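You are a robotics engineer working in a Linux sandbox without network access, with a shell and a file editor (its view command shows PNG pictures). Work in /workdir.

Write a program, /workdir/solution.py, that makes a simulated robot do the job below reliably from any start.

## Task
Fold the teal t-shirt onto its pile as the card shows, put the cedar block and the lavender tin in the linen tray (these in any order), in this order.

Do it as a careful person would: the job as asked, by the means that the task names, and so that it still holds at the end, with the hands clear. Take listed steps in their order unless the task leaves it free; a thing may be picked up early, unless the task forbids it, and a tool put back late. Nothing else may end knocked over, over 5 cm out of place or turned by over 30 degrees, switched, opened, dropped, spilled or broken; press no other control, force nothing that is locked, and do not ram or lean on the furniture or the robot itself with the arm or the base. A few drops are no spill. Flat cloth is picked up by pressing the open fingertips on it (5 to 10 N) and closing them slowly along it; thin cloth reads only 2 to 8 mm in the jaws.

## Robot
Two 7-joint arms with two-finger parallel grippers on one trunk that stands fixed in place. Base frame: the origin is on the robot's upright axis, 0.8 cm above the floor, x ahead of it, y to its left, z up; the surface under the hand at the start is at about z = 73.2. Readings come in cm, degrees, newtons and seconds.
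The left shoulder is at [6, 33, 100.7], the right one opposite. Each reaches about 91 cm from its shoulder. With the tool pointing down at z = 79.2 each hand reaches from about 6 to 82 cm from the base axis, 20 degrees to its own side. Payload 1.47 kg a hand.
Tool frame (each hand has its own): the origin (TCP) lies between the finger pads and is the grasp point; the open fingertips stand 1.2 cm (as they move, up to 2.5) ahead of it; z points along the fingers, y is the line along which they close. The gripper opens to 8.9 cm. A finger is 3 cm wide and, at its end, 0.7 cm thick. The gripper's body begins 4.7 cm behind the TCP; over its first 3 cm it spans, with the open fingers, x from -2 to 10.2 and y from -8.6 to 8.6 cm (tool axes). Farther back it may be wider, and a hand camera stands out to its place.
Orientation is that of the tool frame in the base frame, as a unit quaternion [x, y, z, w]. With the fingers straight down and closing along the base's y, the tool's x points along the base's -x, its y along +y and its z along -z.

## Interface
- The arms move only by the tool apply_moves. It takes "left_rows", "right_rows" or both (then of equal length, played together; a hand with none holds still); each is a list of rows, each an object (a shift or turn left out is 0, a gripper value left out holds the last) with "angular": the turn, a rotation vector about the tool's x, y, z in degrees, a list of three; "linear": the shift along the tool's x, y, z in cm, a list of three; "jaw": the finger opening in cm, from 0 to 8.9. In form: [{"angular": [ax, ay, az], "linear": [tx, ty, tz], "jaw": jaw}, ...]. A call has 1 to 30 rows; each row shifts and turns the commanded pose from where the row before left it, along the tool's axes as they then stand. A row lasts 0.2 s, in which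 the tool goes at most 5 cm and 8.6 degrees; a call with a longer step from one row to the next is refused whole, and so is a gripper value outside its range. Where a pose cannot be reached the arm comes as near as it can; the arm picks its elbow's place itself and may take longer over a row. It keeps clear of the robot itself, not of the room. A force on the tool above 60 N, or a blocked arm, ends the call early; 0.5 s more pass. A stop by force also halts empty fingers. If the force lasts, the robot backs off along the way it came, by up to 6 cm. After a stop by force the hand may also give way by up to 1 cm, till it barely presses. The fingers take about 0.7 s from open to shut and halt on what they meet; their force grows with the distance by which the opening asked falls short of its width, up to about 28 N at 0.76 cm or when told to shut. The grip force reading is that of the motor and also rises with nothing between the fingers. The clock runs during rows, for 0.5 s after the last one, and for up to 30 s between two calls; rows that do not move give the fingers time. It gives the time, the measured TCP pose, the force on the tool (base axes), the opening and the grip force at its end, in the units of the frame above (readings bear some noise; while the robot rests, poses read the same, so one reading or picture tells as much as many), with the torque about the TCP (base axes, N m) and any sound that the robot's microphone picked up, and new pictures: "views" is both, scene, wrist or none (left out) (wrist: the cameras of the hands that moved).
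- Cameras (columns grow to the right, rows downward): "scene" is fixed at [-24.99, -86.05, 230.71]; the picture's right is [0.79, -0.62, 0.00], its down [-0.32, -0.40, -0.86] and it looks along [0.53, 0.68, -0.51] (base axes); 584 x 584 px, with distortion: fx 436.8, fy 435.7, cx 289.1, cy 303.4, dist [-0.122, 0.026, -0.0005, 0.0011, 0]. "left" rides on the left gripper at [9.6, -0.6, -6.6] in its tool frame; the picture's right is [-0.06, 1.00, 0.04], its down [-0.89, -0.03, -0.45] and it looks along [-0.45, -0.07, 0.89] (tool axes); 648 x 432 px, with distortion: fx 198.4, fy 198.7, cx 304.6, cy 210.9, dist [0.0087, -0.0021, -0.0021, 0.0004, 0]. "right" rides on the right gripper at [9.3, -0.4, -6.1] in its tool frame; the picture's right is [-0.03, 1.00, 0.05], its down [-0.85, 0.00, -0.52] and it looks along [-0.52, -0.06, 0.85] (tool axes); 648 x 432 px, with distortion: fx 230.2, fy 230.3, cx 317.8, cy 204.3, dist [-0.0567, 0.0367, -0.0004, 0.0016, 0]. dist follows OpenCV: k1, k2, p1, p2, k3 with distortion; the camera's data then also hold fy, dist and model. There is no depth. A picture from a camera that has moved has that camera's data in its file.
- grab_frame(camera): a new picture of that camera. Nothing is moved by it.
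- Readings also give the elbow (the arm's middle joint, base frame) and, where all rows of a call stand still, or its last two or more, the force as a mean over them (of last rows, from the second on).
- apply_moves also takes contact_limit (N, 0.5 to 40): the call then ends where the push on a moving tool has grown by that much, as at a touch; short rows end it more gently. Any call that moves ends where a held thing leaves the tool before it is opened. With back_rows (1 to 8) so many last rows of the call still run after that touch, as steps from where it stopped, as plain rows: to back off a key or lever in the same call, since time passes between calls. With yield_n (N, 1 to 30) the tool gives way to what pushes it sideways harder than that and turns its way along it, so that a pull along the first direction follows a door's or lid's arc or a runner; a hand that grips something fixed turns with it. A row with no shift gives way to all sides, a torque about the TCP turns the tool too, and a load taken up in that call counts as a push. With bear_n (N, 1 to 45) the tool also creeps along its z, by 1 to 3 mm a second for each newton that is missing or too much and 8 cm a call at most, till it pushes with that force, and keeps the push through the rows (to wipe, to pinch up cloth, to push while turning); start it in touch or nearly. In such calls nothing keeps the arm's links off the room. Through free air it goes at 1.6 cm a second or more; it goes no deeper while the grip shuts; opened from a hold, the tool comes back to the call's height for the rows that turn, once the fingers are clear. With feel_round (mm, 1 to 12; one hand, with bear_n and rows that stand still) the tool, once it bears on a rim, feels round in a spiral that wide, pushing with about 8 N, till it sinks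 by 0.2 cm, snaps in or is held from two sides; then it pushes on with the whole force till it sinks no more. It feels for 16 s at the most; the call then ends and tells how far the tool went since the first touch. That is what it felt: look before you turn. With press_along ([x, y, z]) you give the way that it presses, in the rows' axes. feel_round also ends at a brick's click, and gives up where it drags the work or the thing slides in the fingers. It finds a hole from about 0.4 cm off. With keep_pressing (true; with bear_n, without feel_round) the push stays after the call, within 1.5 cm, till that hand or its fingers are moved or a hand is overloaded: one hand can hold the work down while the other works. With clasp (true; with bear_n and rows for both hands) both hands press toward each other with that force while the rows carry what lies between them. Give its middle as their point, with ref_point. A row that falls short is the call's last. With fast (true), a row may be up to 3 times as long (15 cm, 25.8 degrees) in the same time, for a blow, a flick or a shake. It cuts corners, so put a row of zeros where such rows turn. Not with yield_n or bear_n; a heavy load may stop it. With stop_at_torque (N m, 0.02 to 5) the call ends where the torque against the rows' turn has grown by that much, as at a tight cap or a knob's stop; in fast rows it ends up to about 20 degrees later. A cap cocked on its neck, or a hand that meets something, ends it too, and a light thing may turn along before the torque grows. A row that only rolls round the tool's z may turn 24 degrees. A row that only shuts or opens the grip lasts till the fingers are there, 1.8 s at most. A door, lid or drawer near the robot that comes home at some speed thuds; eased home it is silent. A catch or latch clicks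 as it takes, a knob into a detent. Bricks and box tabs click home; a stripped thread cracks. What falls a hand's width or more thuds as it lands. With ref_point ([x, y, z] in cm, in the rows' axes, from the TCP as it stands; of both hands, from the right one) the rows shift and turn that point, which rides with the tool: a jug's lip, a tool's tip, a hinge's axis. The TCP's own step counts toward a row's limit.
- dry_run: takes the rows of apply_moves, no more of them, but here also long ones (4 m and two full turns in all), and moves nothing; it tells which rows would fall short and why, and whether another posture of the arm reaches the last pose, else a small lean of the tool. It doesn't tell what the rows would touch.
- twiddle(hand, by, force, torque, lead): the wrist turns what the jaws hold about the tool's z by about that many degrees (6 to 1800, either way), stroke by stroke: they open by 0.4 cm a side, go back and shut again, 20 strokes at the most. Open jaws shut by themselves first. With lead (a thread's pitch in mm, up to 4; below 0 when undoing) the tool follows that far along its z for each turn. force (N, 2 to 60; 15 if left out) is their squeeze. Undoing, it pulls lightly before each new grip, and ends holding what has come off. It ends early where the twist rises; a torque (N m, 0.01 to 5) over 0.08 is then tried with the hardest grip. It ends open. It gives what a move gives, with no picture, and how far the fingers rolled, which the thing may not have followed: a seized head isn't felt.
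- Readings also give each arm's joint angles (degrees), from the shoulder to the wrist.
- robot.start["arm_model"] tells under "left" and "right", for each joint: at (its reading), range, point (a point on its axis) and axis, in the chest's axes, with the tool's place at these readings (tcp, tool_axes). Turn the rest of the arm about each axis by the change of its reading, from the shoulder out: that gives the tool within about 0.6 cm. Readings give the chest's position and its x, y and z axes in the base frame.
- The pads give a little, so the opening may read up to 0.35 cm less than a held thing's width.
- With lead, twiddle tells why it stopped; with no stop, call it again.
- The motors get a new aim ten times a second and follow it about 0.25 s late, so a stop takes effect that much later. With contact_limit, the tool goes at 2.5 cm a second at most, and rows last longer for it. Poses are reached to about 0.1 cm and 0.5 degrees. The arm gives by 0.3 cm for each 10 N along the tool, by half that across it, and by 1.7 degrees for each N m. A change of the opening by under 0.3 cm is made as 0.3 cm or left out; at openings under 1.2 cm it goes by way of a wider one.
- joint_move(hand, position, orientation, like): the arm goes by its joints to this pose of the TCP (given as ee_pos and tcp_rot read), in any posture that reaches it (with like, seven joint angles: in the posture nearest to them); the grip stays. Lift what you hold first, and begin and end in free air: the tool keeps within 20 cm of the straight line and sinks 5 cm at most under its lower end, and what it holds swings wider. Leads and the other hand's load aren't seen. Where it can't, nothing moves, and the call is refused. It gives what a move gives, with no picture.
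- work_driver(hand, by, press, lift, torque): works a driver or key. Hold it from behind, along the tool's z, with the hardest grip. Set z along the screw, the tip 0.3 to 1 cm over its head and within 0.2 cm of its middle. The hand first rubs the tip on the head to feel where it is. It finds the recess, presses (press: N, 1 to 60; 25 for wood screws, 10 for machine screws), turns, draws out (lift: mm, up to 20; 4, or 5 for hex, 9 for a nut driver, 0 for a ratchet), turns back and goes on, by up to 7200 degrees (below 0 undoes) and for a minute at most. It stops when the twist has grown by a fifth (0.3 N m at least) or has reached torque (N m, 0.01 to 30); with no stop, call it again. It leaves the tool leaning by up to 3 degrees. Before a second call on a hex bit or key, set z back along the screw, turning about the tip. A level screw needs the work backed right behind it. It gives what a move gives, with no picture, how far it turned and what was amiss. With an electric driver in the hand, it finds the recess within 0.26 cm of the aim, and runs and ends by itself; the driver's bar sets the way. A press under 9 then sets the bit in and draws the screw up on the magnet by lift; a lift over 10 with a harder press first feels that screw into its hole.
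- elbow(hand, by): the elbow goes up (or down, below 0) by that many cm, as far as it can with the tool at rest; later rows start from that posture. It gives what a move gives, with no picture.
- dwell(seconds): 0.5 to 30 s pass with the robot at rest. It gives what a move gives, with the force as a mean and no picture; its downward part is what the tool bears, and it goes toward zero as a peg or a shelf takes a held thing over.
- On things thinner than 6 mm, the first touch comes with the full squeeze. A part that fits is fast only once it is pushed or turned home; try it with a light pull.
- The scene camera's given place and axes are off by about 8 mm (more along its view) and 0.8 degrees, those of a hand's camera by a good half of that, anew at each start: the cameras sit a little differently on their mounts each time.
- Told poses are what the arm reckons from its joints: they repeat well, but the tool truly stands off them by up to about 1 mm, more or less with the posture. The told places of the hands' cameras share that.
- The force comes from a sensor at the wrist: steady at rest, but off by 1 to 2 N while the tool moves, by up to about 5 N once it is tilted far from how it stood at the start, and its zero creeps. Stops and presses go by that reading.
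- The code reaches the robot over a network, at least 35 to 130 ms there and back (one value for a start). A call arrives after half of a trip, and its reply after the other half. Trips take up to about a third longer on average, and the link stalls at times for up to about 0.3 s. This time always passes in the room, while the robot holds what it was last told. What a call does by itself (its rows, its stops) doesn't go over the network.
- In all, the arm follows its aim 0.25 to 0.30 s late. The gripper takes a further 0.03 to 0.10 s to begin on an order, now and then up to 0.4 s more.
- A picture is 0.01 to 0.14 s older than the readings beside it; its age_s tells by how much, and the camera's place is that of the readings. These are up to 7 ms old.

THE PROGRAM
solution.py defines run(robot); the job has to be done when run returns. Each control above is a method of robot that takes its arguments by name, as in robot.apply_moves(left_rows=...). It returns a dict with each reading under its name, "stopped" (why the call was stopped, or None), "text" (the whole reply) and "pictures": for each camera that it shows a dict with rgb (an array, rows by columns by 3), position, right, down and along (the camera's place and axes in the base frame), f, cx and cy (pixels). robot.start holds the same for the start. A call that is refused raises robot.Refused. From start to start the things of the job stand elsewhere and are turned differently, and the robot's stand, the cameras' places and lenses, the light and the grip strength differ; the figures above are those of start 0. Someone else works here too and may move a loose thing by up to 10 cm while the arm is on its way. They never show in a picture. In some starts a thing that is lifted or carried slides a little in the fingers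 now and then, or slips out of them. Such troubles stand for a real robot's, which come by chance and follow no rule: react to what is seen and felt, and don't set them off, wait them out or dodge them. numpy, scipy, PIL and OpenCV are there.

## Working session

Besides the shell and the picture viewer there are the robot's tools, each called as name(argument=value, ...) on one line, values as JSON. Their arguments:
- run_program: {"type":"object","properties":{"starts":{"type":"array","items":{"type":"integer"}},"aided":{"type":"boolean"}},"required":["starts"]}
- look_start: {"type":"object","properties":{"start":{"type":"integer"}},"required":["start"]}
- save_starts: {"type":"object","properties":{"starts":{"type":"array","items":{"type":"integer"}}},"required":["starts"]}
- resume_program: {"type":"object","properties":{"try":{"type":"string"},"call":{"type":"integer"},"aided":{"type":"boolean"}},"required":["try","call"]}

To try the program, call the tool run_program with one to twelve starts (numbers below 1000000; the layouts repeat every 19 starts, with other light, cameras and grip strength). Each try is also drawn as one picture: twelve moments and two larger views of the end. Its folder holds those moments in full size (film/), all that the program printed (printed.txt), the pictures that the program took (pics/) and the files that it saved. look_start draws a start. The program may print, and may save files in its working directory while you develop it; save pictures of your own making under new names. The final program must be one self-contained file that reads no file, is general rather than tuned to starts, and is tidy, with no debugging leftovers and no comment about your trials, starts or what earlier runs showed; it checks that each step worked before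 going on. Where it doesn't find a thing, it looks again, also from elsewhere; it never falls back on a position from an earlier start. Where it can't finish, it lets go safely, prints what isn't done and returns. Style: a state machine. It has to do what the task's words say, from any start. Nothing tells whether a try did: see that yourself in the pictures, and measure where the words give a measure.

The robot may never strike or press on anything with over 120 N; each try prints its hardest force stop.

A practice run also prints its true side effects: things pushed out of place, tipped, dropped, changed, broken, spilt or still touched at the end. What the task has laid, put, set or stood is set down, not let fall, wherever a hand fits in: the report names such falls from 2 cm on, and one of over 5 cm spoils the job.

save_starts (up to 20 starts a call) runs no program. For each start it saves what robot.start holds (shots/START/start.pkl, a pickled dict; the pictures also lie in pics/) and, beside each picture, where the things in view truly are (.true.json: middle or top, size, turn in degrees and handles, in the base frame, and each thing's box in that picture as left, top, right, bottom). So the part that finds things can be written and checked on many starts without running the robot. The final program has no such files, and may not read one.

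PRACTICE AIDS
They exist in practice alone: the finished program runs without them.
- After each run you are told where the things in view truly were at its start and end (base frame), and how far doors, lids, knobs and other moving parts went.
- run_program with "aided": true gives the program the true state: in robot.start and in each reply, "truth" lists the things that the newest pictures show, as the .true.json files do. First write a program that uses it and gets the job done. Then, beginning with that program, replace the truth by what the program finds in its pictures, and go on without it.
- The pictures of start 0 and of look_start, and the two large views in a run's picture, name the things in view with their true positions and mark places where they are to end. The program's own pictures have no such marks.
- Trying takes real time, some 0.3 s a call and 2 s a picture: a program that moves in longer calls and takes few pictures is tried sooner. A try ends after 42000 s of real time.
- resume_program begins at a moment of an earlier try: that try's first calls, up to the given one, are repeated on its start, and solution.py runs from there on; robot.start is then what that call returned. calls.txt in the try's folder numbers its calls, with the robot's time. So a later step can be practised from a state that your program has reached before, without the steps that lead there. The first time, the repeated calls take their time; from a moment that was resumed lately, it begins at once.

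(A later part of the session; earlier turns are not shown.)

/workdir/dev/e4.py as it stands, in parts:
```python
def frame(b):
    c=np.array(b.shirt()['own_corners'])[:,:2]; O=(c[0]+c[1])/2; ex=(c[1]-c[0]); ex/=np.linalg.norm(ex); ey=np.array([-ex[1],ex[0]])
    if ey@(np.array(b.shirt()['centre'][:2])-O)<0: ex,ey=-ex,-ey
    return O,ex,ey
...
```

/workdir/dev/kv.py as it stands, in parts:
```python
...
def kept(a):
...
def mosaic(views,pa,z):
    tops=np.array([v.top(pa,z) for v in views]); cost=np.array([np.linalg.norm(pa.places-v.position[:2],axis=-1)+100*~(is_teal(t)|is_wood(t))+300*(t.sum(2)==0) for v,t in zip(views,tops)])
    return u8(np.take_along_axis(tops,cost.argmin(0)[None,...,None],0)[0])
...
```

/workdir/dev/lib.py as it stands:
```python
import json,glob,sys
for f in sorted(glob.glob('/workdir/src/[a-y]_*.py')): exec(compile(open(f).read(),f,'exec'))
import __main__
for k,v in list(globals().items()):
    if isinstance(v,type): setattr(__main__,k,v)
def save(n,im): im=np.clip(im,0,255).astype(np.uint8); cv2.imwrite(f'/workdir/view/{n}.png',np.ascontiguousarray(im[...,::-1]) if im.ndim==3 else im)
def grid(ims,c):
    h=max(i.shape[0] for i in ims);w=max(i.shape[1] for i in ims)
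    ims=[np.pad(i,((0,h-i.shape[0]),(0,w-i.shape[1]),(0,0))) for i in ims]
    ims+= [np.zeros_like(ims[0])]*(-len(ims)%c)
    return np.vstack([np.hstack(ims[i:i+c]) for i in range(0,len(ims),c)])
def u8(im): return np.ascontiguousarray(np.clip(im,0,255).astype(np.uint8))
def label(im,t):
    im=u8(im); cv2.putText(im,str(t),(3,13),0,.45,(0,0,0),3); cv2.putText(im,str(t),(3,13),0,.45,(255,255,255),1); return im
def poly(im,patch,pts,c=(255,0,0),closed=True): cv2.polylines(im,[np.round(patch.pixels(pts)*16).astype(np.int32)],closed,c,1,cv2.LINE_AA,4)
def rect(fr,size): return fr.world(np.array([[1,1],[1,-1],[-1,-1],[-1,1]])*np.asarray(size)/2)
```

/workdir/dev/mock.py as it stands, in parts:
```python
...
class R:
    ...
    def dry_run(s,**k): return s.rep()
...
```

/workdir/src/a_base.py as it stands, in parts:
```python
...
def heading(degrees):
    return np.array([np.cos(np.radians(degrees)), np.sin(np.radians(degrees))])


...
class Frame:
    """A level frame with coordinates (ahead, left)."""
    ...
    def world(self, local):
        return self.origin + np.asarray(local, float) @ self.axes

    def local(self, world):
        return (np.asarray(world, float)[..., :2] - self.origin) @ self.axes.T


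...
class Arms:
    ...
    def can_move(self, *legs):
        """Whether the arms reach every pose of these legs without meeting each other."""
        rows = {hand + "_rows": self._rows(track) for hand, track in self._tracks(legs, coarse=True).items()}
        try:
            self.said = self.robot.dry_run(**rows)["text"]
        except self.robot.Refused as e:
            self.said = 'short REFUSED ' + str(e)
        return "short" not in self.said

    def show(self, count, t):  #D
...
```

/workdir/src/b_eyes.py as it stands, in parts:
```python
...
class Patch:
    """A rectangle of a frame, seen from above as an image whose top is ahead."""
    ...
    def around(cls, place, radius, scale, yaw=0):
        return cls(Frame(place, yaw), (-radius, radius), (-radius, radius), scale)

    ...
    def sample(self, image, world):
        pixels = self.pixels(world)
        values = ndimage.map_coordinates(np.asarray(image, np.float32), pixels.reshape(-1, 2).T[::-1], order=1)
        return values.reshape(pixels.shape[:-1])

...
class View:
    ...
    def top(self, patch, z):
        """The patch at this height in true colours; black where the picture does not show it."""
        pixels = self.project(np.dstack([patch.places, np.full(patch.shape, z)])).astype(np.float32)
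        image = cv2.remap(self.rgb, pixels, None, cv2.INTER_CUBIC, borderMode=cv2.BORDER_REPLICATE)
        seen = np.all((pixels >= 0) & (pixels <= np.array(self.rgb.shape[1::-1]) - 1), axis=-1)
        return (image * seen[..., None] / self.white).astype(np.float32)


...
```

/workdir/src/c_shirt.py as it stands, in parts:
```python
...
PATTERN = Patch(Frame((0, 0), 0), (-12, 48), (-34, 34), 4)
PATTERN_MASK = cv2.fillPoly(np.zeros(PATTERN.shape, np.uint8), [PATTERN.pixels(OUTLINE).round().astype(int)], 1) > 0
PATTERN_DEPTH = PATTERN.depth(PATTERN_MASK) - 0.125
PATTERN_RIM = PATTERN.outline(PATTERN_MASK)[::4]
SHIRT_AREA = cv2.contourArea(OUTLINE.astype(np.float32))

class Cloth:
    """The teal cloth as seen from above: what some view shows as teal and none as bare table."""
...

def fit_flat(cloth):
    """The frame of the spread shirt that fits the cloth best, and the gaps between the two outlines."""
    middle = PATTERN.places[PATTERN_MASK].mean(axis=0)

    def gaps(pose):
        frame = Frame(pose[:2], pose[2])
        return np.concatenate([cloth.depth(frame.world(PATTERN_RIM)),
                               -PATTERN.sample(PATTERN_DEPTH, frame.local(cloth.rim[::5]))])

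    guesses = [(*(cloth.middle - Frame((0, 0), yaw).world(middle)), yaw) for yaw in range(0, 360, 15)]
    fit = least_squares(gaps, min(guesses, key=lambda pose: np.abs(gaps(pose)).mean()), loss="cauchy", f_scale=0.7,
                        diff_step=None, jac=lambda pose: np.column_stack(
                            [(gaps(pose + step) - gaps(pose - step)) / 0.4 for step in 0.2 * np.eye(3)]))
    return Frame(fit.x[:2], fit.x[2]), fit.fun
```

run_program(starts=[0,1,2], aided=true)

```text
start 0: the program ran to its end; ended at 36 s after 171 calls; force stops 0; side effects: none; picture: runs/011_start0/film.png
truly, at the start (base frame, cm): teal baby t-shirt middle [76.3, 33.1, 76.2], its own corners (two of the hem, then the upper outer ends) [[79.0, 34.5, 73.3], [81.6, 28.3, 73.3], [79.8, 25.3, 73.2], [70.8, 38.8, 73.4]], the middle of its top edge [77.6, 30.4, 76.9], 23% lying open; cedar block middle [55.1, 48.0, 74.2], turned -113.0 degrees; linen tray top [68.2, -31.5, 73.6], turned -89.0 degrees; lavender tin middle [60.8, 32.9, 74.3], turned -24.0 degrees; folded baby t-shirt middle [63.5, -32.1, 76.6], turned -88.0 degrees; folded baby t-shirt middle [64.0, -31.5, 74.6], turned -91.0 degrees; linen tray middle [68.2, -31.5, 74.3], turned -89.0 degrees; folding card middle [92.1, -31.7, 84.8], turned -88.0 degrees
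truly, at the end (base frame, cm): teal baby t-shirt middle [76.3, 33.1, 76.2], its own corners (two of the hem, then the upper outer ends) [[79.0, 34.5, 73.3], [81.6, 28.3, 73.3], [79.8, 25.3, 73.2], [70.8, 38.8, 73.4]], the middle of its top edge [77.6, 30.4, 76.9], 23% lying open; cedar block middle [55.1, 48.0, 74.2], turned -113.0 degrees; linen tray top [68.2, -31.5, 73.6], turned -89.0 degrees; lavender tin middle [60.8, 32.9, 74.3], turned -24.0 degrees; folded baby t-shirt middle [63.5, -32.1, 76.6], turned -88.0 degrees; folded baby t-shirt middle [64.0, -31.5, 74.6], turned -91.0 degrees; linen tray middle [68.2, -31.5, 74.3], turned -89.0 degrees

start 1: the program ran to its end; ended at 27 s after 171 calls; force stops 0; side effects: none; picture: runs/011_start1/film.png
truly, at the start (base frame, cm): teal baby t-shirt middle [79.9, 12.0, 78.3], its own corners (two of the hem, then the upper outer ends) [[84.9, 15.4, 75.1], [81.4, 14.1, 75.1], [71.9, 17.4, 75.6], [82.8, 2.7, 75.1]], the middle of its top edge [71.4, 8.0, 75.7], 24% lying open; cedar block middle [59.1, 25.7, 75.9], turned -95.0 degrees; linen tray top [65.2, -46.6, 75.4], turned -92.0 degrees; lavender tin middle [59.2, 11.0, 76.1], turned -18.0 degrees; folded baby t-shirt middle [60.7, -47.0, 78.4], turned -91.0 degrees; folded baby t-shirt middle [61.2, -46.4, 76.4], turned -93.0 degrees
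truly, at the end (base frame, cm): teal baby t-shirt middle [79.9, 12.0, 78.3], its own corners (two of the hem, then the upper outer ends) [[84.9, 15.4, 75.1], [81.4, 14.1, 75.1], [71.9, 17.4, 75.6], [82.8, 2.7, 75.1]], the middle of its top edge [71.4, 8.0, 75.7], 24% lying open; cedar block middle [59.1, 25.7, 75.9], turned -95.0 degrees; linen tray top [65.2, -46.6, 75.4], turned -92.0 degrees; lavender tin middle [59.2, 11.0, 76.1], turned -18.0 degrees; folded baby t-shirt middle [60.7, -47.0, 78.4], turned -91.0 degrees; folded baby t-shirt middle [61.2, -46.4, 76.4], turned -93.0 degrees

start 2: the program ran to its end; ended at 20 s after 171 calls; force stops 0; side effects: none; picture: runs/011_start2/film.png
truly, at the start (base frame, cm): teal baby t-shirt middle [80.7, 21.4, 76.8], its own corners (two of the hem, then the upper outer ends) [[78.0, 20.3, 73.9], [75.8, 26.6, 73.9], [77.7, 29.4, 73.8], [85.8, 15.3, 74.0]], the middle of its top edge [79.6, 24.2, 77.5], 22% lying open; cedar block middle [63.7, 38.1, 74.7], turned -48.0 degrees; linen tray top [67.3, -42.4, 74.2], turned -97.0 degrees; lavender tin middle [60.9, 23.9, 74.8], turned 10.0 degrees; folded baby t-shirt middle [62.2, -42.4, 77.2], turned -95.0 degrees; folded baby t-shirt middle [62.8, -41.8, 75.2], turned -98.0 degrees; linen tray middle [67.3, -42.4, 74.9], turned -97.0 degrees
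truly, at the end (base frame, cm): teal baby t-shirt middle [80.7, 21.4, 76.8], its own corners (two of the hem, then the upper outer ends) [[78.0, 20.3, 73.9], [75.8, 26.6, 73.9], [77.7, 29.4, 73.8], [85.8, 15.3, 74.0]], the middle of its top edge [79.6, 24.2, 77.5], 22% lying open; cedar block middle [63.7, 38.1, 74.7], turned -48.0 degrees; linen tray top [67.3, -42.4, 74.2], turned -97.0 degrees; lavender tin middle [60.9, 23.9, 74.8], turned 10.0 degrees
```

```bash
cd /workdir/runs; grep -h -A2 '^TEXT' 011_start0/printed.txt | cut -c1-500; grep -h '^R' 011_*/printed.txt
```

```text
TEXT . every row is in reach
R -14 collar far side L farhand l ... ... ... | ... ... ... | 
TEXT M right hand would fall short: row 1 (row 1: the arm would meet the other arm; short by 15.4 cm and 6.0 degrees; another posture of the arm reaches the last pose)
TEXT S right hand would fall short: row 1, 2 (row 1: joint 1 at its end (1 is at the shoulder); short by 0.9 cm and 0.0 degrees; another posture of the arm reaches the last pose)
R -14 collar far side L farhand r MMS M.S M.S | ... ... M.. | 
R -14 collar far side R farhand l SSS MSS MSS | SSS SSS SSS | 
R -14 collar far side L farhand l ... ... ... | ... ... ... | 
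R -14 collar far side L farhand r MMS M.S M.S | ... ... M.. | 
R -14 collar far side R farhand l SSS MSS MSS | SSS SSS SSS | 
R -14 collar far side R farhand r ... ... ... | ... ... ... | 
R -14 collar far hem .... .... .... 
R -14 collar near side R farhand l MMM MMM MMM | MMM MMM MMM | 
R -14 collar near side R farhand r ... M.. M.. | ... ... ... | 
R -14 collar near side L farhand l MMM MMM MMM | MMS MMS MMS | 
R -14 collar near side L farhand r MMM MMM MMM | M.. M.. MM. | 
R -14 collar near hem .... .... .... 
R 0 collar far side L farhand l MM. MM. .M. | ... M.. M.. | 
R 0 collar far side L farhand r ... ... ... | ... ... ... | 
R 0 collar far side R farhand l ... ... ... | ... ... ... | 
R 0 collar far side R farhand r MMM MMM .M. | M.. M.. M.. | 
R 0 collar far hem .... .... .... 
R 0 collar near side R farhand l MMM MMM MMM | MMM SMM MMM | 
R 0 collar near side R farhand r MMM MMM MMM | MMM MMM MMM | 
R 0 collar near side L farhand l MMM MMM MMM | MM. MM. MM. | 
R 0 collar near side L farhand r MMM MMM MMM | MMM MMM MMM | 
R 0 collar near hem .... .... .... 
R 13 collar far side L farhand l ... ... ... | ... ... ... | 
R 13 collar far side L farhand r SSS SSS SSS | SSS SSS SSS | 
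R 13 collar far side R farhand l MMM MMM MMM | MM. M.. MM. | 
R 13 collar far side R farhand r SSM MMM SSS | SSS SSS SSS | 
R 13 collar far hem SSSS SSSS SSSS 
R 13 collar near side R farhand l MM. MMM MM. | MM. M.M M.. | 
R 13 collar near side R farhand r MMM MMM MMM | MMM MMM MMM | 
R 13 collar near side L farhand l MM. MM. MM. | ... M.. M.. | 
R 13 collar near side L farhand r MMM MMM MMM | MMM MMM MMM | 
R 13 collar near hem SSSS SSSS SSSS 
```

```bash
cd /workdir/src
python3 - <<'E'
s=open('a_base.py').read()
s=s.replace('''            self.said = self.robot.dry_run(**rows)["text"]
        except self.robot.Refused as e:
            self.said = 'short REFUSED ' + str(e)
        return "short" not in self.said
''','''            return "fall short" not in self.robot.dry_run(**rows)["text"]
        except self.robot.Refused:
            return False
''')
open('a_base.py','w').write(s)
s=open('c_shirt.py').read()
s=s[:s.index('def fit_flat')]+'''def pattern_depth(points):
    return PATTERN.sample(PATTERN_DEPTH + 15, points) - 15


class Lie:
    """How the shirt lies: its frame (x, y, yaw) and the line (bearing, offset) beyond which it is folded over."""

    def __init__(self, values):
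        self.values = np.array(values, float)
        self.frame = Frame(values[:2], values[2])
        self.normal, self.offset = heading(values[3]), values[4]

    def beyond(self, points):
        return (np.asarray(points) - PATTERN_MIDDLE) @ self.normal - self.offset

    def opposite(self, points):
        return points - 2 * self.beyond(points)[..., None] * self.normal

    def place(self, points):
        """Where these points of the pattern lie on the table."""
        return self.frame.world(points - 2 * np.maximum(self.beyond(points), 0)[..., None] * self.normal)

    def depth(self, places):
        points = self.frame.local(places)
        return np.minimum(-self.beyond(points), np.maximum(pattern_depth(points), pattern_depth(self.opposite(points))))

    def gaps(self, cloth):
        """How far the cloth's rim is from this outline, and how far the pattern sticks out of the cloth."""
        return np.concatenate([self.depth(cloth.rim[::5]), np.minimum(cloth.depth(self.place(PATTERN_RIM)), 0)])


def fit_lie(cloth, folded):
    """The flat, or the once folded, lie that fits the cloth best, and the mean gap between their outlines."""
    folds = [(angle, offset) for angle in range(0, 360, 15) for offset in (1, 4, 8, 12)] if folded else [(0, 99)]
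    yaws = np.arange(0, 360, 12)
    rims = np.array([Frame(cloth.middle, yaw).local(cloth.rim[::12]) for yaw in yaws])
    grid = PATTERN.places[::6, ::6]
    guesses = []
    for fold in folds:
        lie = Lie((0, 0, 0, *fold))
        covered = grid[lie.depth(grid) > 0]
        middle = covered.mean(axis=0)
        misfits = np.abs(lie.depth(rims + middle)).mean(axis=1) + abs(len(covered) * 2.25 - cloth.area) / 200
        guesses += [(misfits[i], (*(cloth.middle - Frame((0, 0), yaws[i]).world(middle)), yaws[i], *fold))
                    for i in np.argsort(misfits)[:2]]

    def gaps(values):
        return Lie(values).gaps(cloth)

    def slopes(values):
        return np.column_stack([(gaps(values + step) - gaps(values - step)) / 0.4 for step in 0.2 * np.eye(5)])

    best = min((least_squares(gaps, values, slopes, loss="cauchy", f_scale=0.8, x_scale=[1, 1, 3, 3, 1], max_nfev=12)
                for _, values in sorted(guesses)[:8]), key=lambda fit: fit.cost)
    return Lie(best.x), float(np.abs(best.fun).mean())


'''
s=s.replace("SHIRT_AREA =","PATTERN_MIDDLE = PATTERN.places[PATTERN_MASK].mean(axis=0)\nSHIRT_AREA =")
open('c_shirt.py','w').write(s)
E
cd ../dev; cat > fv.py <<'E'
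"""fv.py cols scale sel... : fits drawn"""
from kv import *
c=int(sys.argv[1]); sc=float(sys.argv[2]); ims=[]
for a in sys.argv[3:]:
    for n,k in kept(a):
        views,work,z,_=k; cl=Cloth(views,Patch(work,(-5,48),(-52,60),5),z+.3)
        if cl.area<400: continue
        pa=Patch(work,(-4,47),(-28,28),sc); im=mosaic(views,pa,z+.3); t=time.time(); l0,m0=fit_lie(cl,False); l1,m1=fit_lie(cl,True); t=time.time()-t
        if m0<1: poly(im,pa,l0.place(PATTERN_RIM),(0,0,0))
        if m1<.8*m0: poly(im,pa,l1.place(PATTERN_RIM),(255,0,0))
        ims.append(label(im,f'{n[:-6]} {m0:.2f} {m1:.2f} A{cl.area/SHIRT_AREA:.2f}'))
        if os.environ.get('NECK'):
            l=l1 if m1<.8*m0 else l0; pa=Patch(l.frame,(22,38),(-9,9),sc*3.1); ims+=[u8(v.top(pa,z+.3)) for v in views]
print(t); save('a',grid(ims,c))
E
NECK=1 python3 fv.py 6 5 '10_[0125]/cloth' 10_11/3 10_30/3
```

```text
0.15780186653137207
```

View /workdir/view/a.png

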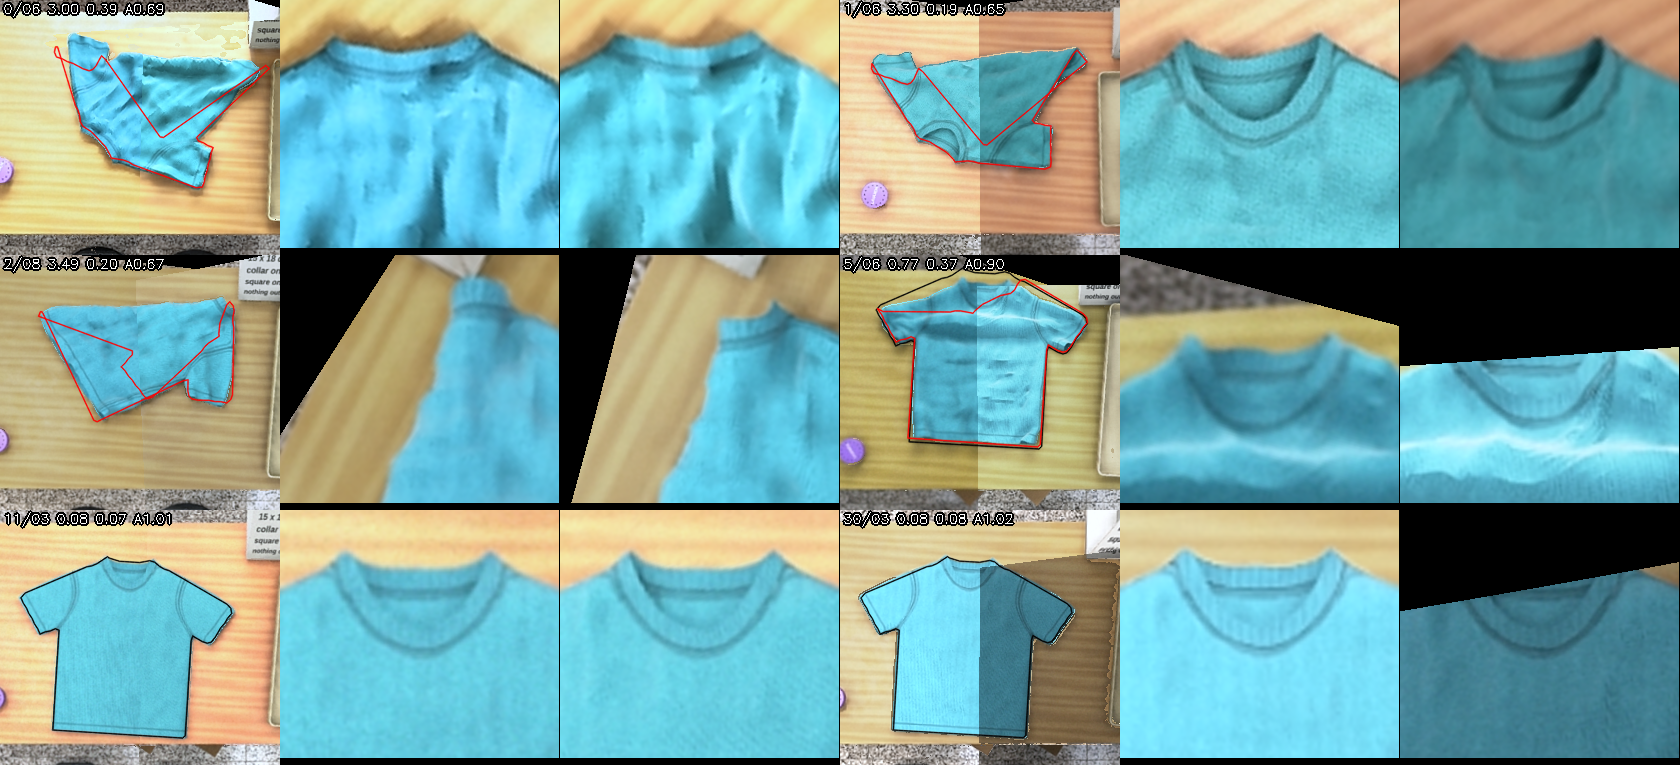

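```bash
cd /workdir/src
cat >> c_shirt.py <<'E'
def neckline_strength(cloth, lie):
    """How plainly the deep seam of the front's neckline shows."""
    angles = np.radians(np.linspace(-52, 52, 27))
    spokes = np.column_stack([-np.cos(angles), np.sin(angles)])
    shifts = np.stack(np.meshgrid(np.arange(-1.6, 1.3, 0.1), np.arange(-1.5, 1.6, 0.25)), -1).reshape(-1, 1, 2)
    patch = Patch.around(lie.place(np.array([31.0, 0])), 10, 10)
    strengths = []
    for view in cloth.views:
        shade = cv2.GaussianBlur(np.log(view.top(patch, cloth.z).mean(axis=2) + 10), (0, 0), 1.0)
        for radius in (4.6, 5.4, 6.4):
            inner, seam, outer = (patch.sample(shade, lie.place([29 + radius, 0] + shifts + (radius + off) * spokes))
                                  for off in (-0.55, 0, 0.55))
            strengths.append(np.percentile(np.minimum(inner, outer) - seam, 35, axis=1).max())
    return float(max(strengths))


E
cd ../dev; python3 - <<'E'
from kv import *
for a in ['10_[0125]/cloth','10_11/3','10_30/3']:
    for n,(views,work,z,_) in kept(a):
        cl=Cloth(views,Patch(work,(-5,48),(-52,60),5),z+.3)
        if cl.area<400: continue
        l,m=fit_lie(cl,False)
        if m>.9: l,m=fit_lie(cl,True)
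        print(n,round(neckline_strength(cl,l),3))
E
```

```text
0/06_cloth 0.006
1/06_cloth 0.157
2/08_cloth -0.004
5/06_cloth 0.147
11/03_cloth 0.134
30/03_cloth 0.16
```

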